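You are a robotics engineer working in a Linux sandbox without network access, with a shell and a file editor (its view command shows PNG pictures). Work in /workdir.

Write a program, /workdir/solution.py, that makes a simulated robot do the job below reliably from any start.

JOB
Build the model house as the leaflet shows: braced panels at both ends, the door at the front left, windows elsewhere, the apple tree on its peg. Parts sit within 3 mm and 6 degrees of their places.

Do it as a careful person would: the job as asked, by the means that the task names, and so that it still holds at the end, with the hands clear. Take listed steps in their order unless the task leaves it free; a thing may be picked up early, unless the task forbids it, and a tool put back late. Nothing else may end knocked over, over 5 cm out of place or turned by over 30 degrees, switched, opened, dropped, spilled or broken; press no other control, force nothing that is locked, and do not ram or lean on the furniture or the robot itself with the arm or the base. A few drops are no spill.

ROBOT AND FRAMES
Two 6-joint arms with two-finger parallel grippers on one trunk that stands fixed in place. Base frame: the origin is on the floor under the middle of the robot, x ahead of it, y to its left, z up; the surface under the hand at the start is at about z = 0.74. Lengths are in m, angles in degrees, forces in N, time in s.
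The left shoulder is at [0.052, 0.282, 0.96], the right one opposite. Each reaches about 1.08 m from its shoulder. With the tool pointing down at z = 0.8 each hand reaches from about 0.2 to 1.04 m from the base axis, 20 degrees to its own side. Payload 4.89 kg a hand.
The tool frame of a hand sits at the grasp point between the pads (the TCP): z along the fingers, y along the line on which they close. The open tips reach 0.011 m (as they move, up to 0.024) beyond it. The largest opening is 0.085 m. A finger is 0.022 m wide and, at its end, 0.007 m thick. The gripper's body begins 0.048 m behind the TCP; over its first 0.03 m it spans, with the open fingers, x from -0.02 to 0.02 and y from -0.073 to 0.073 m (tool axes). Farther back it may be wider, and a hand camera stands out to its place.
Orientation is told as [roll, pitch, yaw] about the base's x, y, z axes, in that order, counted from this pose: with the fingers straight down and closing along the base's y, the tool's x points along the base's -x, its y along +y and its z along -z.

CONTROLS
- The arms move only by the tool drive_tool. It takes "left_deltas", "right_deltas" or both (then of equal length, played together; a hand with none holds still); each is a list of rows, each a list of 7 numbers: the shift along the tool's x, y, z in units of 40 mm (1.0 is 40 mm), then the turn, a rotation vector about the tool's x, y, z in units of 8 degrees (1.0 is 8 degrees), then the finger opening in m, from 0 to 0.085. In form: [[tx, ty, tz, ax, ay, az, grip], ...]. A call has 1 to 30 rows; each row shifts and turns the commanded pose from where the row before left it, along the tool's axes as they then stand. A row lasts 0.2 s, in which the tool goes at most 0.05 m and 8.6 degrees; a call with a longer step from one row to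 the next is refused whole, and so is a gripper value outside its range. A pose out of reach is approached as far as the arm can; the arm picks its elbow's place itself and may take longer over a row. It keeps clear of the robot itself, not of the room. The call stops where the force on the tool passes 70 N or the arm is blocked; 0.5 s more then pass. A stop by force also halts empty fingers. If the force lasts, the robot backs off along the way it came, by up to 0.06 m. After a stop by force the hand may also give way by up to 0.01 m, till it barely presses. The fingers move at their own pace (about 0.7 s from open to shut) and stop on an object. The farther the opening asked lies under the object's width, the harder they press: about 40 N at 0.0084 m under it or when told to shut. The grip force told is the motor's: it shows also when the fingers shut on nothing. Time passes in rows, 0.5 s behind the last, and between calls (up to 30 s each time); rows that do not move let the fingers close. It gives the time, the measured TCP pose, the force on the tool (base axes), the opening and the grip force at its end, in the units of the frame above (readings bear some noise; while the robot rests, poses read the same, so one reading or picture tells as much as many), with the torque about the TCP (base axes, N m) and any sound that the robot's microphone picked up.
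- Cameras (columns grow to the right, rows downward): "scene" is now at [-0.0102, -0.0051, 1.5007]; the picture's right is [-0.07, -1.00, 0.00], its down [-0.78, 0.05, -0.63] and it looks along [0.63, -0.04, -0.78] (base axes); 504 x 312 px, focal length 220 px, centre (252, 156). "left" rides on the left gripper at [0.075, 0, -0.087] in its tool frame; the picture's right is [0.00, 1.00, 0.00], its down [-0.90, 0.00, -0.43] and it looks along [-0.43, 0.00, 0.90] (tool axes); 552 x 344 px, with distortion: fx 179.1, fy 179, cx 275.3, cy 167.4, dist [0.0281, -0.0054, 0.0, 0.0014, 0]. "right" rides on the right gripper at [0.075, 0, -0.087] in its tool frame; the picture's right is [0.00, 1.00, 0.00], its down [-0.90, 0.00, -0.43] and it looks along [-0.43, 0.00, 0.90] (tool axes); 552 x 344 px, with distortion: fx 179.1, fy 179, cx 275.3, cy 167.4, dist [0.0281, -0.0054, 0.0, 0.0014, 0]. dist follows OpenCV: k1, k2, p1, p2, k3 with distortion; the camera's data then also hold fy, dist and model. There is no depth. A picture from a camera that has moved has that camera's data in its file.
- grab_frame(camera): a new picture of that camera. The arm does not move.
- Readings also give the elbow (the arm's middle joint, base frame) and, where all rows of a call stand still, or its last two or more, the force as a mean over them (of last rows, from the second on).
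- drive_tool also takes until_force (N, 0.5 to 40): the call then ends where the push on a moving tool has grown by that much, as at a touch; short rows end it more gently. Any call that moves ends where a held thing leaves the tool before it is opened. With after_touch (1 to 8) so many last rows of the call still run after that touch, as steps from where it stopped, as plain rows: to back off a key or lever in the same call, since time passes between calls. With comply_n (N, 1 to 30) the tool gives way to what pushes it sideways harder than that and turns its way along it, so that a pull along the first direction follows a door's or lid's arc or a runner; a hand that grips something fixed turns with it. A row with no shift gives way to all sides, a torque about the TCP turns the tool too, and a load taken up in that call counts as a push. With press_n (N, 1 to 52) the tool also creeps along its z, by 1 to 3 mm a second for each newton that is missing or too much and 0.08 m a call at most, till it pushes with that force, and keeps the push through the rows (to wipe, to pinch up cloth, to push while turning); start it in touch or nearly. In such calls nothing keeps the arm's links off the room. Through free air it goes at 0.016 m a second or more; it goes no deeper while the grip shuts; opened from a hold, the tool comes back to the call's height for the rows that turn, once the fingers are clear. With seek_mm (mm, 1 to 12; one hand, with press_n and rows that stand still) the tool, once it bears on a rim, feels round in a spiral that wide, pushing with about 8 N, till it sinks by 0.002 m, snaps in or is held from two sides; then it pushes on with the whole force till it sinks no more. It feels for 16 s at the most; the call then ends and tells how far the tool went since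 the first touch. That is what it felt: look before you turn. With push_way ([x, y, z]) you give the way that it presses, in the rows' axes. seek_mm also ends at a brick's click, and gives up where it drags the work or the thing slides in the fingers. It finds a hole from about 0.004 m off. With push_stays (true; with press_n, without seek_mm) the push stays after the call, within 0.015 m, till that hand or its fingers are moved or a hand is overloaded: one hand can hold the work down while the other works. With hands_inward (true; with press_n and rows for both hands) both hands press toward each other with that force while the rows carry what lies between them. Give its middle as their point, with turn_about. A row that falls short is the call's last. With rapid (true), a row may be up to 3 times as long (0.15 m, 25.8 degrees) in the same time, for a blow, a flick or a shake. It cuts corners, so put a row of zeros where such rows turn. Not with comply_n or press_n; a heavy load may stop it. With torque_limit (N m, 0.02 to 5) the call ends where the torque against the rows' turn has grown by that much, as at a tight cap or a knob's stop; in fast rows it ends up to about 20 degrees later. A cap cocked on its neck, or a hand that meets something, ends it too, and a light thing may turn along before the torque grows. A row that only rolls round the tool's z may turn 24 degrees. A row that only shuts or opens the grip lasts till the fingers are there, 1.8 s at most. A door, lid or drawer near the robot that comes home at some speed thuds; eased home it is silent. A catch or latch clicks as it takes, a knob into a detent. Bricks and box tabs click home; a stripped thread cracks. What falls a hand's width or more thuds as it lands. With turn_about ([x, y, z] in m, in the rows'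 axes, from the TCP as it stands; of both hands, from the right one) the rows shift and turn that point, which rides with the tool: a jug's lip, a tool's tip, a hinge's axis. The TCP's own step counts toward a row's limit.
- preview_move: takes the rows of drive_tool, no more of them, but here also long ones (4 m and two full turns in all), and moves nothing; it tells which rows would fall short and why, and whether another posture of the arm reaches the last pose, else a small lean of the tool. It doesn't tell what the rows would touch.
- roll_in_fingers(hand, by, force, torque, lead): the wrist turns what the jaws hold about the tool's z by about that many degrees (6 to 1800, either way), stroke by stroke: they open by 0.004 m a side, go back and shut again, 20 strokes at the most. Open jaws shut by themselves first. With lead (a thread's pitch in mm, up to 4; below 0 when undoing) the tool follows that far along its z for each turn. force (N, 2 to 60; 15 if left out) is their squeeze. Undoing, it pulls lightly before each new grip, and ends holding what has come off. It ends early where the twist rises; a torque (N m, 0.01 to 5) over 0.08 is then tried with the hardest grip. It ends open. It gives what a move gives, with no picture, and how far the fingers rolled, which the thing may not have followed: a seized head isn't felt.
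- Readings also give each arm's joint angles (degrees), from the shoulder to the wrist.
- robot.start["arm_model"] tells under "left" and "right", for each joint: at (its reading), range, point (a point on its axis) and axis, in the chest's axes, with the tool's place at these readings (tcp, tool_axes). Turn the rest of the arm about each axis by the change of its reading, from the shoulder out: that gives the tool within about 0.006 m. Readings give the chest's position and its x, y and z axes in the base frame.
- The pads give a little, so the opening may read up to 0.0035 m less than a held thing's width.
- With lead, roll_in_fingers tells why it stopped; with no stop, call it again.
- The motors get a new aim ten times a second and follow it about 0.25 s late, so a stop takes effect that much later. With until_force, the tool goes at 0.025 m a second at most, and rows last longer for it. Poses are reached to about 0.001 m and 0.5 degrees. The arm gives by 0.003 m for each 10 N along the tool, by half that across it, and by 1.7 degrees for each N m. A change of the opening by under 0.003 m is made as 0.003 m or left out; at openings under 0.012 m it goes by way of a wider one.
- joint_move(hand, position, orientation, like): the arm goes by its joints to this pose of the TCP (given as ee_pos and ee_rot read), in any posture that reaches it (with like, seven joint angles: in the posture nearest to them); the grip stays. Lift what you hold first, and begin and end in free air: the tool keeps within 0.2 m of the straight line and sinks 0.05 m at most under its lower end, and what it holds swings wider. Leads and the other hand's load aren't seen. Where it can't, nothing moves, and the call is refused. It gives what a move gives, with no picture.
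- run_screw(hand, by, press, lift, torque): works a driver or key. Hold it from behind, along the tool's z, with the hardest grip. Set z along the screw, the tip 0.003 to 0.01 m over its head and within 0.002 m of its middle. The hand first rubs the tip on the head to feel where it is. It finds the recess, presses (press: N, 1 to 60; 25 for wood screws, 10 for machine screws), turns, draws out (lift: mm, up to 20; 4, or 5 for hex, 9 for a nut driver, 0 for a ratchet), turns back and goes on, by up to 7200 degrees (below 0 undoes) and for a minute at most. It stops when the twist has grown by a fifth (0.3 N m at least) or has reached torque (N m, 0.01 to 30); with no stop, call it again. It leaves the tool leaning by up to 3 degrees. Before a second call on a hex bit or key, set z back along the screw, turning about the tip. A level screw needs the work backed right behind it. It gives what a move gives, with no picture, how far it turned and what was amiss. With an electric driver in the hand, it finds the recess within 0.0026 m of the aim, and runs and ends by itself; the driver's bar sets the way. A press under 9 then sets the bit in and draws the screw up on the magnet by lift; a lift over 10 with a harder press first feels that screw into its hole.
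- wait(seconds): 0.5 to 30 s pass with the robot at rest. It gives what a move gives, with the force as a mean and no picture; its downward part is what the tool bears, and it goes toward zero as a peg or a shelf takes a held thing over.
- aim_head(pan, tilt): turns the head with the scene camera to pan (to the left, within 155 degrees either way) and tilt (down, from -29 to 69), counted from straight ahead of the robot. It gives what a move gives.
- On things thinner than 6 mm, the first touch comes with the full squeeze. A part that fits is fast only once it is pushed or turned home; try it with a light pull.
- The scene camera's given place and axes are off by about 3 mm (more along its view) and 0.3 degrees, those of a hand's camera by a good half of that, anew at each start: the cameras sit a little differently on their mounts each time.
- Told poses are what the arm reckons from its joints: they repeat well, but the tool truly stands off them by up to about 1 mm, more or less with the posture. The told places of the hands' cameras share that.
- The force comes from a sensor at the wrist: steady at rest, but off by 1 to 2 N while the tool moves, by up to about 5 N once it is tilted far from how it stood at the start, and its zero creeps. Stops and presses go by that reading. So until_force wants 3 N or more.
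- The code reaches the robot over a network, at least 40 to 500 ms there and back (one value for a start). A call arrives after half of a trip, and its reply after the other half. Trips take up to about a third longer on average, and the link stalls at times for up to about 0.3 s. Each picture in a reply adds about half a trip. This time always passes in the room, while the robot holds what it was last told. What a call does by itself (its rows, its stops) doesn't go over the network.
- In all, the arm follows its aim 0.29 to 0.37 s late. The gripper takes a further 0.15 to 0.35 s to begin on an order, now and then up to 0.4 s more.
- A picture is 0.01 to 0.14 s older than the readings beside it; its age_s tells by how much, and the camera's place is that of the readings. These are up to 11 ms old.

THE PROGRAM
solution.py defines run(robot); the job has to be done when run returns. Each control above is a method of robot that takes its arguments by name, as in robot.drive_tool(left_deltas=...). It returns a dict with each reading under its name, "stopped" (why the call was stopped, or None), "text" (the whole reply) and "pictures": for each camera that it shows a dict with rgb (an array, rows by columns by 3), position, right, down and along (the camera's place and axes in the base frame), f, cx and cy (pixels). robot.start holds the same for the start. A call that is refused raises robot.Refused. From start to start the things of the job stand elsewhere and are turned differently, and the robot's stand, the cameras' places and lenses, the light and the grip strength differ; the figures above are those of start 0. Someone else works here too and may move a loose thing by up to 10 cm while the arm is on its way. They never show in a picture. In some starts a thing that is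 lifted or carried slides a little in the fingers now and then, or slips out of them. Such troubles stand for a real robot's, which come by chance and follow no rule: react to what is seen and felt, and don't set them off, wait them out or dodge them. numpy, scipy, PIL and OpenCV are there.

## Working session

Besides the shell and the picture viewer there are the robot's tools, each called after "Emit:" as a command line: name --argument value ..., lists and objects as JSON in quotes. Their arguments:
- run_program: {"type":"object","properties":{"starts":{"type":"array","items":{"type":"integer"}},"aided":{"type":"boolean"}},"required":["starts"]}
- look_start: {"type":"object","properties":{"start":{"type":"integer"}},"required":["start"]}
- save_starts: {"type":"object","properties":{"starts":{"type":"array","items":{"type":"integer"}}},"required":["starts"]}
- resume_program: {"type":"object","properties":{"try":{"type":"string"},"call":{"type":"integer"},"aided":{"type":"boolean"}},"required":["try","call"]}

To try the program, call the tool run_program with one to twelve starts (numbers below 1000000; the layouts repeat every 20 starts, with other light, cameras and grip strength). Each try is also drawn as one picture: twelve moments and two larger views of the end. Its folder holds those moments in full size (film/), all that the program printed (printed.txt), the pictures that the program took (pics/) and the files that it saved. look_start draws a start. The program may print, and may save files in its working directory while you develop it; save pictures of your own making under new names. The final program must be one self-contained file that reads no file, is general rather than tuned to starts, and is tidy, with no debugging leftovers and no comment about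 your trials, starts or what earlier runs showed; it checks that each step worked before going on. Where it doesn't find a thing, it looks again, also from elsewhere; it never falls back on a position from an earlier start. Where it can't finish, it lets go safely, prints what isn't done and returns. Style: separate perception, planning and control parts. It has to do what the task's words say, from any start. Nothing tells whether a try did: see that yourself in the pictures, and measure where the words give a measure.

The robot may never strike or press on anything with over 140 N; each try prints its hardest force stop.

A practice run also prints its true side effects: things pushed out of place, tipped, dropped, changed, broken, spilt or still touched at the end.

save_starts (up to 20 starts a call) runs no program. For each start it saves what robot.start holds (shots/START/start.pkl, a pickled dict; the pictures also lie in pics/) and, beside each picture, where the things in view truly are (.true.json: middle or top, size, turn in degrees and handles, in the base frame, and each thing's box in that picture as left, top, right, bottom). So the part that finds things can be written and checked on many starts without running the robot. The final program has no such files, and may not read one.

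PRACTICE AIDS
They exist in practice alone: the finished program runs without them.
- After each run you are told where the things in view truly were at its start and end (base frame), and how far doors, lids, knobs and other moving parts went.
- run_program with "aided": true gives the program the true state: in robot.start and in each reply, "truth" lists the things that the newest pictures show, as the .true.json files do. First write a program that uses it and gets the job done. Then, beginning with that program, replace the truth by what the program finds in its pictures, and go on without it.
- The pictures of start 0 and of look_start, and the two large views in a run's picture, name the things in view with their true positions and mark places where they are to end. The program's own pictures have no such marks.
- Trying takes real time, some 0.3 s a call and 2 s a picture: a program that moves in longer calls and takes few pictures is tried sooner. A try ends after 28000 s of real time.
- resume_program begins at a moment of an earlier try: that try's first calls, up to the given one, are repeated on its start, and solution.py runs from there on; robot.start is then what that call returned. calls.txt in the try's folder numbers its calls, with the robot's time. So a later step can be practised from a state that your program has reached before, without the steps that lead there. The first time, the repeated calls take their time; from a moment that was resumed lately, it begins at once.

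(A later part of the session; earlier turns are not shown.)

```bash
cd /workdir && ls && wc -l src/*.py && cat src/a_geometry.py src/b_kit.py
```

```text
anal1.py
build.py
cal0.py
cal1.py
cal2.py
cal3.py
colem.py
colfit.py
dev.py
dim1.py
dim2.py
dimfit.py
ed.py
geo.py
lib0.py
meas.py
mkres.py
mont.py
mount0.pkl
pics
runs
shots
solution.py
src
src_bak1
start0
t1.py
t_loc.py
t_plan.py
t_surv.py
up.py
v
   334 src/a_geometry.py
    35 src/b2_colours.py
   186 src/b_kit.py
   196 src/c2_search.py
   236 src/c3_scene.py
   283 src/c_perception.py
   322 src/d2_planning.py
    57 src/d_kinematics.py
   105 src/e_control.py
   357 src/f_job.py
    82 src/z_debug.py
  2193 total
"""Builds the model house of the leaflet with a two-armed robot.

The file has five parts: geometry, the kit (shapes and places of the parts),
perception, planning, and control with the job itself.
Lengths are in metres and angles in degrees; shapes are drawn in millimetres.
"""
import collections
import contextlib
import copy
import functools
import itertools

import cv2
import numpy as np
from scipy.optimize import linear_sum_assignment
from scipy.spatial import ConvexHull
from scipy.spatial.transform import Rotation

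# =============================================================================
# Geometry
# =============================================================================

MM = 0.001
UP = np.array([0.0, 0.0, 1.0])


def unit(v):
    return v / np.maximum(np.linalg.norm(v, axis=-1, keepdims=True), 1e-12)


def wrap(angle, period=360.0):
    return (angle + period / 2) % period - period / 2


def frame(rotation=np.eye(3), position=(0, 0, 0)):
    pose = np.eye(4)
    pose[:3, :3] = rotation
    pose[:3, 3] = position
    return pose


def turn(axis, angle):
    """Rotation matrix of so many degrees about a unit axis."""
    return cv2.Rodrigues(np.radians(angle) * np.asarray(axis, float))[0]


def turns(vectors):
    """Rotation matrices of many rotation vectors."""
    return Rotation.from_rotvec(vectors, degrees=True).as_matrix()


def frames(rotations, positions):
    poses = np.tile(np.eye(4), (len(rotations), 1, 1))
    poses[:, :3, :3], poses[:, :3, 3] = rotations, positions
    return poses


def upright(x=0.0, y=0.0, z=0.0, yaw=0.0):
    return frame(turn(UP, yaw), (x, y, z))


def inverse(pose):
    return frame(pose[:3, :3].T, -pose[:3, :3].T @ pose[:3, 3])


def carry(pose, points):
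    """Points moved by a pose, or by each of many poses."""
    points = np.asarray(points)
    shift = pose[..., :3, 3] if points.ndim == 1 else pose[..., None, :3, 3]
    return points @ np.swapaxes(pose[..., :3, :3], -1, -2) + shift


def shifted(pose, offset):
    return frame(pose[:3, :3], pose[:3, 3] + offset)


def raised(pose, height):
    return shifted(pose, UP * height)


def nudged(pose, step, pivot):
    """The pose shifted by step[:3] and turned by the rotation vector step[3:] about a point."""
    rotation = turn(step[3:], 1.0)
    return frame(rotation @ pose[:3, :3], pivot + rotation @ (pose[:3, 3] - pivot) + step[:3])


def turn_vector(rotation):
    return np.degrees(Rotation.from_matrix(rotation).as_rotvec())


def turn_between(a, b):
    """Angle from one pose's orientation to another's."""
    cosine = (np.sum(a[:3, :3] * b[:3, :3]) - 1) / 2
    return np.degrees(np.arccos(np.clip(cosine, -1, 1)))


def swing(a, b):
    """The shortest rotation that brings direction a onto direction b."""
    axis = np.cross(a, b)
    if np.linalg.norm(axis) < 1e-9:
        axis = np.cross(a, np.eye(3)[np.argmin(np.abs(a))])
    return turn(unit(axis), np.degrees(np.arccos(np.clip(a @ b, -1, 1))))


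def blend(a, b, share):
    rotation = turn(turn_vector(b[:3, :3] @ a[:3, :3].T), share)
    return frame(rotation @ a[:3, :3], a[:3, 3] + share * (b[:3, 3] - a[:3, 3]))


def yaw_of(pose):
    return np.degrees(np.arctan2(pose[1, 0] - pose[0, 1], pose[0, 0] + pose[1, 1]))


def tilt_of(pose):
    return np.degrees(np.arccos(np.clip(pose[2, 2], -1, 1)))


class Solid:
    """A convex body of one material: the hull of some points, given in millimetres."""

    def __init__(self, points, material):
        points = np.asarray(points, float) * MM
        hull = ConvexHull(points)
        planes = []
        for plane in hull.equations:
            if not any(np.abs(plane - other).max() < 1e-6 for other in planes):
                planes.append(plane)
        planes = np.array(planes)
        self.points = points[hull.vertices]
        self.normals, self.offsets = planes[:, :3], -planes[:, 3]
        self.material = material
        self.touch = np.abs(self.points @ self.normals.T - self.offsets) < 1e-7

    def gap(self, points):
        """Distance of points from the body, never overrated; negative inside."""
        return (points @ self.normals.T - self.offsets).max(-1)

    def hit(self, origin, rays, shrink=0.0):
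        """Where rays from one origin enter the body, in ray lengths; inf where they miss."""
        room = (self.offsets - shrink - self.normals @ origin).astype(rays.dtype)
        slope = np.tensordot(self.normals.astype(rays.dtype), rays, (1, -1))
        room = room.reshape((-1,) + (1,) * (slope.ndim - 1))
        with np.errstate(divide="ignore", invalid="ignore"):
            way = room / slope
        enter = np.where(slope < 0, way, -np.inf).max(0)
        leave = np.where(slope >= 0, way, np.inf).min(0)
        return np.where((enter < leave) & (enter > 0), enter, np.inf)

    def centroid(self):
        inner = self.points.mean(0)
        corners = self.points[ConvexHull(self.points).simplices] - inner
        return inner + np.average(corners.sum(1) / 4, axis=0, weights=np.abs(np.linalg.det(corners)))

    def edges(self):
        """Both ends and both face normals of each edge."""
        shared = self.touch.T.astype(int) @ self.touch
        for i, j in zip(*np.nonzero(np.triu(shared, 1) >= 2)):
            ends = self.points[self.touch[:, i] & self.touch[:, j]]
            yield ends[0], ends[-1], self.normals[i], self.normals[j]

    def skin(self, spacing):
        """Points spread over the faces, with their normals and the area each stands for."""
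        points, normals, areas = [], [], []
        for normal, on_face in zip(self.normals, self.touch.T):
            corners = self.points[on_face]
            u = unit(min(corners[1:] - corners[0], key=np.linalg.norm))
            axes = np.array([u, np.cross(normal, u)])
            flat = (corners - corners[0]) @ axes.T
            low, high = flat.min(0), flat.max(0)
            counts = np.maximum(1, np.round((high - low) / spacing)).astype(int)
            lines = [a + (np.arange(n) + 0.5) / n * (b - a) for a, b, n in zip(low, high, counts)]
            grid = corners[0] + np.array(list(itertools.product(*lines))) @ axes
            grid = grid[self.gap(grid) < 1e-7]
            grid = grid if len(grid) else corners.mean(0, keepdims=True)
            points.append(grid)
            normals.append(np.tile(normal, (len(grid), 1)))
            areas.append(np.full(len(grid), ConvexHull(flat).volume / len(grid)))
        return np.vstack(points), np.vstack(normals), np.concatenate(areas)


def box(x, y, z, material):
    """A box; each extent is a (low, high) pair, or a size that is centred on zero."""
    spans = [s if np.ndim(s) else (-s / 2, s / 2) for s in (x, y, z)]
    return Solid(list(itertools.product(*spans)), material)


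def around(middle, size):
    return middle - size / 2, middle + size / 2


def prism(x, outline, material):
    """An outline in y and z, drawn out along x."""
    return Solid([(u, v, w) for u in x for v, w in outline], material)


def lathe(profile, material, at=(0, 0), sides=14):
    """A turned body around a vertical axis, from (radius, height) pairs."""
    angles = np.arange(sides) * 2 * np.pi / sides
    return Solid([(at[0] + r * np.cos(a), at[1] + r * np.sin(a), z)
                  for r, z in profile for a in angles], material)


def ball(middle, radius, material, height=None, rings=6, sides=12):
    """A sphere, or a flattened one if half its height is given."""
    angles = (np.arange(rings) + 0.5) * np.pi / rings
    profile = [(radius * np.sin(a), middle[2] + (height or radius) * np.cos(a)) for a in angles]
    return lathe(profile, material, middle[:2], sides)


def slotted(size, z, columns, rows, slot, material):
    """The boxes that make up a plate with a grid of rectangular holes."""
    def between(length, middles, width):
        cuts = [-length / 2] + [end for m in middles for end in around(m, width)] + [length / 2]
        return list(zip(cuts[::2], cuts[1::2]))

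    boxes = [box(size[0], y, z, material) for y in between(size[1], rows, slot[1])]
    return boxes + [box(x, around(y, slot[1]), z, material)
                    for y in rows for x in between(size[0], columns, slot[0])]


class Shape:
    """A rigid thing made of convex solids; paints are regions that recolour its surface."""

    def __init__(self, solids, paints=(), spacing=0.004):
        self.solids, self.paints, self.spacing = list(solids), list(paints), spacing
        self.corners = np.vstack([s.points for s in self.solids])
        self.low, self.high = self.corners.min(0), self.corners.max(0)
        self.middle = (self.low + self.high) / 2
        self.radius = np.linalg.norm(self.corners - self.middle, axis=1).max()

    def gap(self, points):
        return np.min([s.gap(points) for s in self.solids], axis=0)

    def painted(self, points, materials):
        for paint in self.paints:
            materials = np.where(paint.gap(points) < 0, paint.material, materials)
        return materials

    def hit(self, origin, rays, shrink=0.0):
        """Way to the first hit of each ray, and the material there."""
        ways = np.array([s.hit(origin, rays, shrink) for s in self.solids])
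        way = ways.min(0)
        materials = np.array([s.material for s in self.solids])[ways.argmin(0)]
        points = origin + rays * np.where(np.isfinite(way), way, 0)[..., None]
        return way, self.painted(points, materials)

    def outline(self):
        """Points on the outer edges: places, directions and the normals of both faces."""
        rows = []
        for solid in self.solids:
            for a, b, one, two in solid.edges():
                length = np.linalg.norm(b - a)
                count = max(1, round(length / (0.5 * self.spacing)), min(4, int(length / MM)))
                shares = (np.arange(count) + 0.5) / count
                rows += [(a + s * (b - a), (b - a) / length, one, two) for s in shares]
        points, along, one, two = np.array(rows).transpose(1, 0, 2)
        cosine = np.sum(one * two, 1, keepdims=True)
        probes = (one + two, unit(two - cosine * one) - 0.2 * one, unit(one - cosine * two) - 0.2 * two)
        free = np.all([self.gap(points + 0.2 * MM * p) > 0 for p in probes], axis=0)
        return points[free], along[free], one[free], two[free]

    def skin(self):
        """Points on the open faces, in shuffled order: places, normals, areas and materials."""
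        skins = [s.skin(self.spacing) for s in self.solids]
        points, normals, areas = (np.concatenate(column) for column in zip(*skins))
        materials = np.concatenate([np.full(len(k[0]), s.material) for s, k in zip(self.solids, skins)])
        free = np.all([self.gap(points + d * MM * normals) > 0 for d in (0.2, 3, 8, 17, 26)], axis=0)
        order = np.random.default_rng(0).permutation(np.flatnonzero(free))
        return points[order], normals[order], areas[order], self.painted(points, materials)[order]

    def cloud(self):
        """Points on all corners, edges and faces, for collision tests."""
        points = np.vstack([self.corners, self.outline[0], self.skin[0]])
        return points[np.unique(np.rint(points / (0.75 * self.spacing)), axis=0, return_index=True)[1]]

    def balance(self):
        """The centre of mass."""
        volumes = [ConvexHull(s.points).volume for s in self.solids]
        return np.average([s.centroid() for s in self.solids], axis=0, weights=volumes)

    def rests(self):
        """The poses in which it can lie on the plane z = 0, the upright one first."""
        hull = Solid(self.corners / MM, None)
        poses = [np.eye(4)]
        for normal, offset in zip(hull.normals, hull.offsets):
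            below = self.balance + normal * (offset - normal @ self.balance)
            if normal[2] > -0.999 and hull.gap(below) < 1e-6:
                poses.append(frame(swing(normal, -UP), UP * offset))
        return np.array(poses)


class Relief:
    """A map of the highest surface above each point of the table, to the millimetre."""

    ORIGIN, SIZE = np.array([0.0, -1.0]), np.array([1400, 2000])

    def __init__(self, things, level):
        self.heights = np.full(self.SIZE, level, np.float32)
        for thing in things:
            for solid in thing.shape.solids:
                self.add(solid, thing.pose)

    def add(self, solid, pose):
        cells = (carry(pose, solid.points)[:, :2] - self.ORIGIN) / MM
        low = np.clip(cells.min(0), 0, self.SIZE).astype(int)
        high = np.clip(cells.max(0) + 2, 0, self.SIZE).astype(int)
        x, y = (np.float32(o + MM * np.arange(a, b)) for o, a, b in zip(self.ORIGIN, low, high))
        top, bottom = np.inf, -np.inf
        for normal, offset in zip(solid.normals @ pose[:3, :3].T, solid.offsets):
            nx, ny, nz, room = np.float32([*normal, offset + normal @ pose[:3, 3]])
            level = (room - nx * x[:, None] - ny * y) / (nz if abs(nz) > 1e-4 else np.copysign(1e-4, nz))
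            top, bottom = (top, np.maximum(bottom, level)) if np.signbit(nz) else (np.minimum(top, level), bottom)
        window = self.heights[low[0]:high[0], low[1]:high[1]]
        np.maximum(window, np.where(top >= bottom, top, 0), out=window)

    def widened(self, margin):
        """The same map with everything on it broader by a margin."""
        size = 2 * round(margin / MM) + 1
        wider = copy.copy(self)
        wider.heights = cv2.dilate(self.heights, np.ones((size, size), np.uint8))
        return wider

    def level(self, points):
        cells = np.clip(np.rint((points[..., :2] - self.ORIGIN) / MM).astype(int), 0, self.SIZE - 1)
        return self.heights[cells[..., 0], cells[..., 1]]

    def clearance(self, points):
        """How far a set of points, or each of many sets, could sink before it touches."""
        return (points[..., 2] - self.level(points)).min(-1)


# =============================================================================
# The kit and the robot's hand
# =============================================================================

TABLE_Z = 0.74
(TABLE, TIMBER, PLASTER, WOOD, THATCH, GREEN, STONE, SLATE, BRICK, BLUE, PURPLE,
 BLACK, PAPER, UNKNOWN) = range(14)

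COLUMNS, ROWS = (-76, 0, 76), (-38, 38)
RACK_COLUMNS, RACK_ROWS, RACK_FLOOR = (-45, 45), (-50, 0, 50), 6
TREE_PEG = (128, -52)


def base_shape():
    peg = lathe([(3.4, 17), (3.4, 27.5), (1.9, 30)], WOOD, TREE_PEG)
    plinth = slotted((192, 116), (17, 30), COLUMNS, ROWS, (23, 23), STONE)
    return Shape([box((-115, 150), 160, (0, 17), SLATE), peg] + plinth)


def rack_shape():
    top = slotted((180, 131.6), (RACK_FLOOR, 15.5), RACK_COLUMNS, RACK_ROWS, (64.6, 15), WOOD)
    return Shape([box(180, 131.6, (0, RACK_FLOOR), WOOD)] + top)


def leaflet_shape():
    board = prism((-210, 210), [(-95, 0), (-91, 0), (59, 261), (56, 263)], PAPER)
    prop = prism((-125, 125), [(83, 0), (86, 0), (-3, 150), (-6, 150)], PAPER)
    return Shape([board, prop, box(420, 190, (0, 3), PAPER)], spacing=0.015)


def post_shape():
    sides = (-10.9, -3.25), (3.25, 10.9)
    ribs = [box(x, y, (12, 78), TIMBER) for x in sides for y in sides]
    pin = lathe([(3.6, 78), (3.6, 82), (2, 85)], WOOD)
    return Shape([box(21.8, 21.8, (0, 12), TIMBER), box(12, 12, (12, 78), TIMBER), pin] + ribs)


def panel_shape(pattern):
    tongues = [box(x, 4.4, (0, 65.3), WOOD) for x in ((-30.4, -26.2), (26.2, 30.4))]
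    beams = [box(52, 14, z, TIMBER) for z in ((0.2, 4.5), (61, 65.1))]
    return Shape([box(52.4, 10.6, (0, 65.3), PLASTER)] + tongues, beams + pattern)


def braced_shape():
    corners = [(-24.5, 4), (-19.5, 4), (24.5, 62), (19.5, 62)]
    return panel_shape([Solid([(s * x, y, z) for x, z in corners for y in (-7, 7)], TIMBER) for s in (-1, 1)])


def window_shape():
    studs = [box(around(x, 4), 14, (4, 21), TIMBER) for x in (-12, 12)]
    return panel_shape(studs + [box(52, 14, (21, 25), TIMBER), box(48, 14, (25, 53), GREEN),
                                box(22, 14, (25, 53), SLATE)])


def door_shape():
    return panel_shape([box(39, 14, (0.2, 55.5), TIMBER), box(30, 14, (0.2, 51), BLUE)])


def loft_shape():
    rims = []
    for side in (-76, 76):
        rims += [box(around(side + x, 4.6), 110, (7.5, 12.6), TIMBER) for x in (-10, 10)]
        rims += [box(around(side, 15.4), around(y, 5), (7.5, 12.6), TIMBER) for y in (-52.5, 52.5)]
    return Shape([box(180, 110, (0, 7.5), TIMBER), box(59.4, 15.8, (7.5, 24.8), WOOD)] + rims)


def gable_shape():
    studs = [box(16, around(y, 3.6), (0.2, 57 - abs(y)), TIMBER) for y in (-32, -16, 0, 16, 32)]
    outline = [(-49, 0), (49, 0), (49, 11.6), (0, 60.6), (-49, 11.6)]
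    return Shape([prism((-6.3, 6.3), outline, PLASTER)], studs + [box(16, 92, (10, 13.6), TIMBER)])


def roof_shape():
    slopes = [prism((-102.5, 102.5), [(s * 74.3, 0), (s * 67.5, 0), (0, 67.5), (0, 74.3)], THATCH) for s in (-1, 1)]
    pegs = [box(around(x, 6.6), 6.6, (84.5, 94), WOOD) for x in (-78, 78)]
    pegs += [lathe([(2.9, 84.5), (2.9, 91.5)], WOOD, (x, 0)) for x in (-32.2, 32.2)]
    return Shape(slopes + [box(205, 17.8, (65, 84.5), THATCH)] + pegs)


def ridge_shape():
    flowers = [ball((x, 0, 20.6), 4.4, PURPLE) for x in (-47, -18, -6, 6, 18, 47)]
    return Shape([box(109.6, 16.2, (0, 12), GREEN)] + flowers, spacing=0.003)


def chimney_shape():
    pot = lathe([(5, 34.3), (5, 41.3)], BRICK)
    return Shape([box(22, 22, (0, 31), BRICK), box(24.5, 24.5, (31, 34.3), STONE), pot], spacing=0.003)


def tree_shape():
    stem = [lathe([(14.2, 0), (14.2, 3)], TIMBER, sides=18), lathe([(7.9, 3), (7.9, 35)], TIMBER)]
    return Shape(stem + [ball((0, 0, 49.5), 21, GREEN, 17.5, 9, 18), ball((0, 0, 56.5), 18.8, GREEN, 16, 9, 18)])


class Kind:
    """A sort of thing. It looks the same in so many turns about its upright axis (folds).

    Each jaw is a way to pinch it: the closing direction, the width, and points to aim at.
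    """

    def __init__(self, name, shape, folds, jaws=()):
        self.name, self.shape, self.folds = name, shape, folds
        self.jaws = [(unit(np.array(way, float)), width * MM, np.array(aims, float) * MM)
                     for way, width, aims in jaws]


X, Y, Z = np.eye(3)
POST_AIMS = [(0, 0, z) for z in (52, 64, 38, 22)]
PANEL_JAWS = [(Y, 12, [(0, 0, 47), (0, 0, 18), (-14, 0, 32), (14, 0, 32)]),
              (X, 61, [(0, 0, z) for z in (48, 32, 16)]),
              (Z, 65.6, [(x, 0, 32.7) for x in (-12, 0, 12)])]

BASE = Kind("base", base_shape(), 1)
RACK = Kind("rack", rack_shape(), 2)
LEAFLET = Kind("leaflet", leaflet_shape(), 1)
POST = Kind("post", post_shape(), 4, [(X, 22, POST_AIMS), (Y, 22, POST_AIMS)])
BRACED = Kind("braced panel", braced_shape(), 2, PANEL_JAWS)
WINDOW = Kind("window panel", window_shape(), 2, PANEL_JAWS)
DOOR = Kind("door panel", door_shape(), 2, PANEL_JAWS)
LOFT = Kind("loft floor", loft_shape(), 2, [
    (Y, 16, [(0, 0, 20)]), (X, 59.6, [(0, 0, 20)]),
    (Z, 7.7, [(x, y, 3.8) for x in (-45, 0, 45) for y in (-42, 42)])])
GABLE = Kind("gable", gable_shape(), 2, [
    (X, 14, [(0, 0, 36), (0, -18, 24), (0, 18, 24), (0, 0, 14)]), (Z, 60.6, [(0, 0, 30.3)]),
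    (Y + Z, 77.5, [(0, -21.6, 27.4)]), (Z - Y, 77.5, [(0, 21.6, 27.4)])])
ROOF = Kind("roof", roof_shape(), 2, [(Y, 18, [(x, 0, 78) for x in (0, -15, 15)])] + [
    (s * Y + Z, 5, [(0, s * 58, 12.9), (-88, s * 45, 25.9), (88, s * 45, 25.9)]) for s in (-1, 1)])
RIDGE = Kind("ridge strip", ridge_shape(), 2, [
    (Y, 16, [(x, 0, 8.6) for x in (0, -32, 32, -44, 44)]), (Z, 25, [(x, 0, 12.5) for x in (0, -12, 12)])])
CHIMNEY = Kind("chimney", chimney_shape(), 4, [(X, 24.5, [(0, 0, 27)]), (Y, 24.5, [(0, 0, 27)]),
                                               (Z, 41.3, [(0, 0, 20.6)])])
TREE = Kind("apple tree", tree_shape(), 12, [(turn(Z, a) @ X, 41.2, [(0, 0, 50)]) for a in range(0, 180, 30)])


class Seat:
    """A part's place in the base's frame, the seats that hold it, and how deep it slides into them."""

    def __init__(self, kind, x, y, z, entry, on=(), yaw=0):
        self.kind, self.entry, self.on = kind, entry * MM, list(on)
        self.pose = upright(x * MM, y * MM, z * MM, yaw)


def leaflet_steps():
    """All seats in the leaflet's order. The front is the side of the tree's peg, toward -y."""
    left, middle, right = COLUMNS
    front, back = ROWS
    posts = {(x, y): Seat(POST, x, y, 18, 12) for y in (back, front) for x in COLUMNS}
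    walls = [Seat(BRACED, x, 0, 30, 66, [posts[x, front], posts[x, back]], yaw=90) for x in (left, right)]
    for kind, x, y in ((WINDOW, left, back), (WINDOW, right, back), (WINDOW, right, front), (DOOR, left, front)):
        walls.append(Seat(kind, x / 2, y, 30, 66, [posts[x, y], posts[middle, y]]))
    loft = Seat(LOFT, 0, 0, 96, 7, posts.values())
    gables = [Seat(GABLE, x, 0, 104, 5, [loft]) for x in (left, right)]
    roof = Seat(ROOF, 0, 0, 103, 22, gables)
    top = [Seat(RIDGE, 0, 0, 187.5, 7, [roof])] + [Seat(CHIMNEY, x, 0, 187.5, 9.5, [roof]) for x in (-78, 78)]
    return [*posts.values(), *walls, loft, *gables, roof, *top, Seat(TREE, *TREE_PEG, 18, 12)]


SEATS = leaflet_steps()
SLOTS = [upright(x * MM, y * MM, RACK_FLOOR * MM) for x in RACK_COLUMNS for y in RACK_ROWS]


def finger_tip(opening):
    """How far the pads reach beyond the tool's point, in millimetres."""
    return min(24.0, 11.0 + np.sqrt(57.15 ** 2 - (opening / MM / 2 - 5.2) ** 2) - 43.3)


@functools.cache
def hand_shape(opening):
    """The gripper up to the wrist, in the tool's frame."""
    half, tip = opening / MM / 2, finger_tip(opening)
    knuckle = 62 + 11 * opening / 0.085
    solids = [box(40, 75, (-80, -48), BLACK), lathe([(40, -78), (40, -200)], BLACK)]
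    for s in (-1, 1):
        pad = [(half, tip), (half + 7, tip), (half + 8, tip - 38), (half, tip - 38)]
        link = [(half + 7, tip - 18), (half + 29, tip - 46), (half + 7, tip - 48)]
        inner = [(half + 2, tip - 38), (half + 16, tip - 46), (22, -85), (8, -78)]
        outer = [(half + 29, tip - 40), (half + 18, tip - 46), (knuckle, -78), (30, -100)]
        solids += [prism((-w, w), [(s * y, z) for y, z in outline], BLACK)
                   for w, outline in ((11, pad), (9, link), (20, inner), (12, outer))]
    return Shape(solids, spacing=0.006)


CAMERA_AT = np.array([0.075, 0.0, -0.087])
CAMERA_HOUSING = Shape([box((35, 97), 36, (-122, -74), BLACK)], spacing=0.006)
```

```bash
cd /workdir && cat src/d_kinematics.py src/d2_planning.py
```

```text
# =============================================================================
# Planning
# =============================================================================

TOOL_DOWN = np.diag([-1.0, 1.0, -1.0])


def tool_pose(position, angles):
    """The tool's pose from its position and its roll, pitch and yaw."""
    return frame(Rotation.from_euler("xyz", angles, degrees=True).as_matrix() @ TOOL_DOWN, position)


def lean_of(tool):
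    """Angle between the fingers and straight down, for one pose or many."""
    return np.degrees(np.arccos(np.clip(-tool[..., 2, 2], -1, 1)))


class Linkage:
    """An arm's geometry, for finding its elbow-up posture at a pose of the tool."""

    def __init__(self, model, chest):
        points, side = np.array(model["point"]) + chest, np.array(model["axis"][1])
        fingers = np.array(model["tool_axes"][2])
        tcp = np.array(model["tcp"]) + chest
        flat = points - np.outer((points - points[0]) @ side, side)
        self.foot = points[0]
        self.offsets = (points[[1, 4, 5]] - points[0]) @ side
        self.upper, self.fore = np.linalg.norm(flat[3] - flat[1]), np.linalg.norm(flat[4] - flat[3])
        self.hand = (tcp - points[5]) @ fingers
        self.neck = np.linalg.norm(tcp - self.hand * fingers - points[5])

    def posture(self, tool):
        """The last joint's angle and the places of the joints; None if the pose is out of reach."""
        wrist = tool[:3, 3] - self.hand * tool[:3, 2]
        x, y, _ = wrist - self.foot
        if np.hypot(x, y) < 0.2:
            return None
        heading = np.arctan2(y, x) - np.arcsin(self.offsets[2] / np.hypot(x, y))
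        ahead = np.array([np.cos(heading), np.sin(heading), 0])
        side = np.cross(UP, ahead)
        neck = np.cross(tool[:3, 2], side)
        if np.linalg.norm(neck) < 0.35:
            return None
        knuckle = wrist - self.neck * unit(neck)
        out, rise = (knuckle - self.foot) @ ahead, (knuckle - self.foot) @ UP
        span = np.hypot(out, rise)
        if not 0.2 < span < self.upper + self.fore - 0.005:
            return None
        slope = np.arctan2(rise, out) + np.arccos(
            (self.upper ** 2 + span ** 2 - self.fore ** 2) / (2 * self.upper * span))
        elbow = self.foot + self.upper * (np.cos(slope) * ahead + np.sin(slope) * UP)
        upper_side, fore_side, wrist_side = self.offsets[:, None] * side
        joints = [self.foot + upper_side, elbow + upper_side, elbow + fore_side,
                  knuckle - wrist_side + fore_side, knuckle, wrist, wrist + 0.1 * tool[:3, 2]]
        return np.degrees(np.arctan2(-side @ tool[:3, 0], side @ tool[:3, 1])), np.array(joints)


WIDEST = 0.085
FLYING_HEIGHT = TABLE_Z + 0.105
HOVER = 0.018
SEATED = 0.002
MOST_LEAN = 61.0
SPHERE = 0.063 * unit(np.array([p for p in itertools.product((-1, 0, 1), (-1, 0, 1), (-1, 0)) if any(p)]))


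def hand_at(opening):
    return hand_shape(round(float(np.clip(opening, 0, WIDEST)), 3))


def hand_cloud(opening):
    return np.vstack([hand_at(opening).cloud, CAMERA_HOUSING.cloud])


def arm_cloud(joints):
    """Points on the underside of the forearm and the wrist."""
    middles = np.vstack([np.linspace(a, b, 4) for a, b in zip(joints[2:-1], joints[3:])])
    return (middles[:, None] + SPHERE).reshape(-1, 3)


def backed(tool, way):
    """The pose drawn back along the fingers."""
    return shifted(tool, -way * tool[:3, 2])


class Grip:
    """A way to hold a part: the tool's pose in the part's frame, and the width between the pads."""

    PAD = np.array([(x, 0, z) for x in np.arange(-10, 11, 2.5) for z in -np.arange(1, 34, 2.5)]) * MM

    def __init__(self, shape, pose, width, cost):
        self.shape, self.pose, self.width, self.cost = shape, pose, width, cost
        self.opening = min(width + 0.012, WIDEST)

    def retreat(self):
        """How far the hand has to draw back for its fingers to be well clear of the part."""
        points = carry(inverse(self.pose), self.shape.cloud)
        near = points[np.abs(points[:, 0]) < 0.014, 2]
        return finger_tip(self.width) * MM - near.min() + 0.018

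    def fits(self):
        """Whether nothing but the pads touches the part, also on the way in."""
        poses = [self.pose, backed(self.pose, 0.5 * self.retreat)]
        return (all(self.shape.gap(carry(p, hand_cloud(self.opening))).min() > MM for p in poses)
                and self.shape.gap(carry(self.pose, hand_cloud(self.width + 0.002))).min() > 0.3 * MM)


@functools.cache
def grips_of(kind):
    """All grips of a kind in which both pads bear on it; small contact and long leverage cost more."""
    shape, grips = kind.shape, []
    for rank, (way, width, aims) in enumerate(kind.jaws):
        first = -Z if abs(way[2]) < 0.1 else X
        tip = finger_tip(width) * MM
        pad = Grip.PAD + tip * Z
        for angle, sign in itertools.product(range(0, 360, 15), (1, -1)):
            fingers = turn(way, angle) @ first
            rotation = np.column_stack([np.cross(sign * way, fingers), sign * way, fingers])
            places = [aim + (bite * MM - tip) * fingers for aim in aims for bite in (3, 6, 10, 16)]
            poses = frames([rotation] * len(places), places)
            bearing = np.all([shape.gap(carry(poses, pad + side * (width / 2 - 1.6 * MM) * Y)) < 0
                              for side in (-1, 1)], axis=0)
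            for index, (pose, cells) in enumerate(zip(poses, bearing)):
                if cells.sum() >= 2:
                    lever = (carry(inverse(pose), shape.balance) - pad[cells].mean(0))[[0, 2]]
                    cost = 3 / np.sqrt(cells.sum()) + np.linalg.norm(lever * (25, 4)) + 0.1 * (index // 4)
                    grips.append(Grip(shape, pose, width, cost))
    return grips


class Move:
    """A planned move of a part: which arm holds it how, where it is to go, and the move that takes over there."""

    def __init__(self, arm, grip, goal, then=None):
        self.arm, self.grip, self.goal, self.then = arm, grip, goal, then


def hands_agree(one, two):
    """Whether two hands can have these grips on one part, and each come and go while the other holds."""
    for still, moving in ((one, two), (two, one)):
        body = Shape(hand_at(still.width).solids + CAMERA_HOUSING.solids)
        for way in (0, 0.015, 0.04):
            points = carry(inverse(still.pose) @ backed(moving.pose, way), hand_cloud(moving.opening))
            if body.gap(points).min() < 0.007:
                return False
    return True


class Planner:
    """Finds grips, places and paths that keep the hands clear of everything in the scene."""

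    def __init__(self, scene, arms):
        self.scene, self.arms = scene, arms
        self.failures = collections.Counter()

    @staticmethod
    def hand_fits(relief, grip, tool):
        """Whether the hand has room to come in, close and open at a pose."""
        wide = hand_cloud(grip.opening)
        return (relief.clearance(carry(tool, hand_cloud(grip.width))) > 1.3 * MM
                and all(relief.clearance(carry(backed(tool, share * grip.retreat), wide)) > 1.3 * MM
                        for share in (0, 0.3, 0.6, 1)))

    @staticmethod
    def reaches(arm, relief, tools):
        """The last joint's angle if the arm can take all of these poses, else None."""
        postures = [arm.linkage.posture(tool) for tool in tools]
        if any(p is None or abs(p[0]) > 168 or relief.clearance(arm_cloud(p[1])) < 0.005 for p in postures):
            return None
        return postures[0][0]

    def works(self, arm, relief, grip, pose, hover=0.0):
        """The last joint's angle if an arm can take or leave a part at a pose, else None."""
        tool = pose @ grip.pose
        lift = max(0.06, hover + 0.02)
        return self.reaches(arm, relief, [tool, backed(tool, grip.retreat), raised(tool, lift)])

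    def takes(self, part, relief, most_lean=MOST_LEAN):
        """The grips with which a part can be taken where it lies, best first, with their costs."""
        grips = grips_of(part.kind)
        leans = lean_of(part.pose @ np.array([g.pose for g in grips]))
        costs = np.array([g.cost + 0.15 * self.failures[part, g] ** 2 for g in grips]) + leans / 60
        for i in np.argsort(costs, kind="stable"):
            if leans[i] <= most_lean and self.hand_fits(relief, grips[i], part.pose @ grips[i].pose) and grips[i].fits:
                yield grips[i], costs[i]

    def leaves(self, arm, relief, grip, goals, hover, most_lean=MOST_LEAN):
        """The goals at which an arm can leave a part: each with its lean and the last joint's angle."""
        tools = goals @ grip.pose
        for goal, tool, lean in zip(goals, tools, lean_of(tools)):
            roll = self.works(arm, relief, grip, goal, hover) if lean <= most_lean else None
            if roll is not None and self.hand_fits(relief, grip, tool):
                yield goal, lean, roll

    def direct(self, part, goals, hover=0.0, most_lean=MOST_LEAN):
        """The best move of a part to one of the goals with one hand, or None."""
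        relief = self.scene.relief([part]).widened(0.002)
        best, least = None, np.inf
        for grip, cost in self.takes(part, relief):
            if cost > least - 0.4:
                break
            for arm in self.arms:
                first = self.works(arm, relief, grip, part.pose)
                if first is None:
                    continue
                stretch = np.linalg.norm(part.middle() - arm.linkage.foot) + 0.1 * self.failures[part, arm]
                for goal, lean, roll in self.leaves(arm, relief, grip, goals, hover, most_lean):
                    total = (cost + lean / 60 + abs(roll - first) / 250 + abs(roll) / 1000 + stretch
                             + np.linalg.norm(goal[:2, 3] - part.pose[:2, 3]))
                    if total < least:
                        best, least = Move(arm, grip, goal), total
        return best

    def spots(self, part, count=3, near=None):
        """Free places on the table for a part: near a point, or else near the part and toward the base."""
        scene = self.scene
        grid = np.dstack(np.meshgrid(np.arange(0.2, 0.9, 0.01), np.arange(-0.7, 0.7, 0.01), TABLE_Z))
        taken = scene.relief([part]).widened(0.005).level(grid) > TABLE_Z + MM
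        room = 0.01 * cv2.distanceTransform(np.uint8(~taken), cv2.DIST_L2, 5) - part.shape.radius
        edge = within(scene.table, grid) - part.shape.radius
        away = np.linalg.norm(grid - part.middle(), axis=2)
        costs = (0.7 * away + np.linalg.norm(grid - scene.base.middle(), axis=2) if near is None
                 else np.linalg.norm(grid - near, axis=2))
        costs += 8 * np.maximum(0.075 - room, 0) + 8 * np.maximum(0.09 - edge, 0)
        costs[(room < 0.015) | (edge < 0.02) | (scene.stands(part) & (away < 0.1))] = np.inf
        spots = []
        while len(spots) < count and np.isfinite(costs.min()):
            spots.append(grid[np.unravel_index(costs.argmin(), costs.shape)])
            costs[np.linalg.norm(grid - spots[-1], axis=2) < 0.09] = np.inf
        return spots

    @staticmethod
    def lying_at(shape, rest, spots):
        """Poses of a shape in one of its rests, on the spots and turned all ways."""
        centred = shifted(rest, -carry(rest, shape.middle) * (1, 1, 0))
        return np.array([upright(*spot, yaw) @ centred for spot in spots for yaw in range(0, 360, 30)])

    def meeting(self, part, first, second, spots):
        """A pose in the air at which one move's hand can pass a part to the other's, or None."""
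        right, left = (m.grip.pose[:3, 2] for m in sorted((first, second), key=lambda m: m.arm.sign))
        down, side = unit(right + left), unit(right - left)
        level = np.array([np.cross(side, -down), side, -down])
        relief = self.scene.relief([part]).widened(0.015)
        cloud = np.vstack([carry(m.grip.pose, hand_cloud(m.grip.opening)) for m in (first, second)]
                          + [part.shape.cloud])
        for lift, spot, tilt, yaw in itertools.product((0.03, 0.08), spots, (0, -20, -40, 20), (0, 25, -25)):
            rotation = turn(Z, yaw) @ turn(Y, tilt) @ level
            pose = frame(rotation, spot - rotation @ part.shape.middle)
            pose = raised(pose, lift - relief.clearance(carry(pose, cloud)))
            if all(self.reaches(m.arm, relief, [backed(pose @ m.grip.pose, way) for way in (0, m.grip.retreat + 0.08)])
                   is not None for m in (first, second)):
                return pose
        return None

    def handover(self, part, goals):
        """The best move of a part to one of the goals in which one hand passes it to the other, or None."""
        relief = self.scene.relief([part]).widened(0.002)
        firsts = [(Move(arm, grip, None), cost + 0.1 * self.failures[part, arm])
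                  for grip, cost in itertools.islice(self.takes(part, relief), 40)
                  for arm in self.arms if self.works(arm, relief, grip, part.pose) is not None]
        if not firsts:
            return None
        seconds = list(itertools.islice(self.takes(Thing(part.shape, goals[0], part.kind), Relief([], TABLE_Z)), 150))
        pairs = [(one + two + 0.15 * self.failures[part, grip] ** 2, first, grip)
                 for first, one in firsts for grip, two in seconds
                 if -0.72 < first.grip.pose[:3, 2] @ grip.pose[:3, 2] < 0.1]
        spots = self.spots(part, near=np.array([0.5, 0, TABLE_Z]))
        for _, first, grip in sorted(pairs, key=lambda pair: pair[0])[:1500]:
            if hands_agree(first.grip, grip):
                arm = next(a for a in self.arms if a is not first.arm)
                ends = list(self.leaves(arm, relief, grip, goals, 0.0))
                second = ends and Move(arm, grip, min(ends, key=lambda end: abs(end[2]))[0])
                place = self.meeting(part, first, second, spots) if ends else None
                if place is not None:
                    return Move(first.arm, first.grip, place, second)
        return None

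    def rearrangement(self, part):
        """A move that stands a part up in the open or, failing that, lays it there; or None."""
        shape, spots = part.shape, self.spots(part)
        if not spots:
            return None
        standing = self.lying_at(shape, shape.rests[0], spots)
        move = self.direct(part, standing) or self.handover(part, standing)
        if move or self.scene.stands(part) or self.failures[part] > 3:
            return move
        self.failures[part] += 1
        spots = self.spots(part, near=np.array([0.55, np.clip(part.middle()[1], -0.3, 0.3), TABLE_Z]))
        for rest in sorted(shape.rests[1:], key=lambda r: -r[2, :3] @ part.pose[2, :3]) if spots else ():
            move = move or self.direct(part, self.lying_at(shape, rest, spots))
        return move

    def resting_place(self, arm):
        """Where an arm can set its load down, upright if its grip allows; or None."""
        part = arm.load
        relief, spots = self.scene.relief([part]).widened(0.002), self.spots(part)
        for rest in part.shape.rests if spots else ():
            ends = list(self.leaves(arm, relief, arm.grip, self.lying_at(part.shape, rest, spots), 0.0))
            if ends:
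                return min(ends, key=lambda end: np.linalg.norm(end[0] - part.pose))[0]
        return None

    def blocker(self, part):
        """The part to take away first so that there is room to grip another one, or None."""
        scene = self.scene
        near = [p for p in scene.parts if p is not part and p.pose is not None
                and np.linalg.norm(p.middle() - part.middle()) < 0.1 + p.shape.radius]
        grips = [g for g, _ in itertools.islice(self.takes(part, scene.relief([part, *near]).widened(0.002)), 60)]
        hindered = {grip: [] for grip in grips}
        for other in near:
            relief = Relief([other], TABLE_Z).widened(0.002)
            for grip in grips:
                if not self.hand_fits(relief, grip, part.pose @ grip.pose):
                    hindered[grip] += [p for p in scene.with_load(other) if p not in hindered[grip]]
        fewest = min(filter(None, hindered.values()), key=len, default=[])
        return max((p for p in fewest if len(scene.with_load(p)) == 1), key=lambda p: p.middle()[2], default=None)

    def dragging(self, part):
        """A move in which shut fingers bear on top of a part and draw it toward free room, or None."""
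        relief = self.scene.relief([part]).widened(0.002)
        points, normals = carry(part.pose, part.shape.skin[0]), part.shape.skin[1] @ part.pose[:3, :3].T
        tops = points[(normals[:, 2] > 0.5) & (points[:, 2] > Relief([part], TABLE_Z).widened(0.004).level(points) - 0.004)]
        tops = tops[np.argsort(np.linalg.norm(tops - carry(part.pose, part.shape.balance), axis=1))][:200:8]
        crowd = cv2.GaussianBlur(np.float32(relief.heights[::5, ::5] - TABLE_Z), (0, 0), 6)
        ways = [0.04 * turn(UP, angle) @ X for angle in range(0, 360, 30)]
        ways = [w for w in ways if within(self.scene.table, part.middle() + w) > 0.05]
        ways.sort(key=lambda w: crowd[tuple(np.int32((part.middle() + w)[:2] / MM - Relief.ORIGIN / MM) // 5)]
                  + 0.05 * np.linalg.norm(part.middle() + w - (0.5, 0, TABLE_Z)))
        for way, top, yaw, arm in itertools.product(ways[self.failures[part, "dragged"] % 4:], tops,
                                                    range(0, 360, 45), self.arms):
            tool = tool_pose(top + finger_tip(0) * MM * UP, (0, 0, yaw))
            path = [shifted(tool, share * way) for share in (0, 0.5, 1)]
            if (all(relief.clearance(carry(pose, hand_cloud(0))) > 0.002 for pose in path)
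                    and self.reaches(arm, relief, path) is not None and self.failures[part, "dragged"] < 8):
                self.failures[part, "dragged"] += 1
                return Move(arm, Grip(part.shape, tool, 0, 0), shifted(part.pose, way))
        return None

    def viewpoints(self, arm, point, distance, yaws=(45, 135, -135, -45), lean=12):
        """Poses from which an arm's camera sees a point from several sides, above the fingers."""
        relief = self.scene.relief().widened(0.02)
        x, y, _ = point - arm.linkage.foot
        sight = turn(Y, -12) @ Z
        for yaw in sorted(yaws):
            rotation = turn(UP, np.degrees(np.arctan2(y, x)) + yaw) @ turn(Y, -lean) @ TOOL_DOWN
            tool = frame(rotation, point - rotation @ (distance * sight + CAMERA_AT))
            tool = raised(tool, max(0, 0.03 - relief.clearance(carry(tool, hand_cloud(WIDEST)))))
            if self.reaches(arm, relief, [tool]) is not None:
                yield tool

    def route(self, arm, goal, others=()):
        """The way to a pose: straight up, across above everything on the way, and straight down."""
        start, cloud = arm.pose, hand_cloud(max(arm.width, arm.opening))
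        if arm.load:
            cloud = np.vstack([cloud, carry(arm.hold, arm.load.shape.cloud)])
        relief = self.scene.relief([arm.load], others).widened(0.012)
        room = 0.06 if self.scene.missing() else 0.025 if arm.load else 0.018
        floor = TABLE_Z + 0.035 if arm.load else FLYING_HEIGHT
        rolls = [(arm.linkage.posture(pose) or [0])[0] for pose in (start, goal)]
        first, last = (pose @ upright(yaw=roll) for pose, roll in zip((start, goal), rolls))
        across = np.linalg.norm(goal[:2, 3] - start[:2, 3])
        turning = turn_between(first, last) + abs(rolls[1] - rolls[0])
        count = 1 + int(max(across / 0.018, turning / 4))
        poses = [blend(first, last, s) @ upright(yaw=-np.interp(s, (0, 1), rolls))
                 for s in np.linspace(0, 1, count + 1)]
        heights = []
        for pose in poses:
            points, posture = carry(pose, cloud), arm.linkage.posture(pose)
            clearances = [relief.clearance(points) - room, points[:, 2].min() - floor]
            if posture:
                clearances.append(relief.clearance(arm_cloud(posture[1])) - 0.02)
            heights.append(pose[2, 3] - min(0, *clearances))
        steps = np.abs(np.arange(count + 1)[:, None] - np.arange(count + 1))
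        heights = (np.array(heights) - 0.015 * np.maximum(steps - 1, 0)).max(1)
        flight = [raised(pose, height - pose[2, 3]) for pose, height in zip(poses, heights)]
        return [flight[0], *flight[:-1:2], flight[-1], flight[-1], goal]
```

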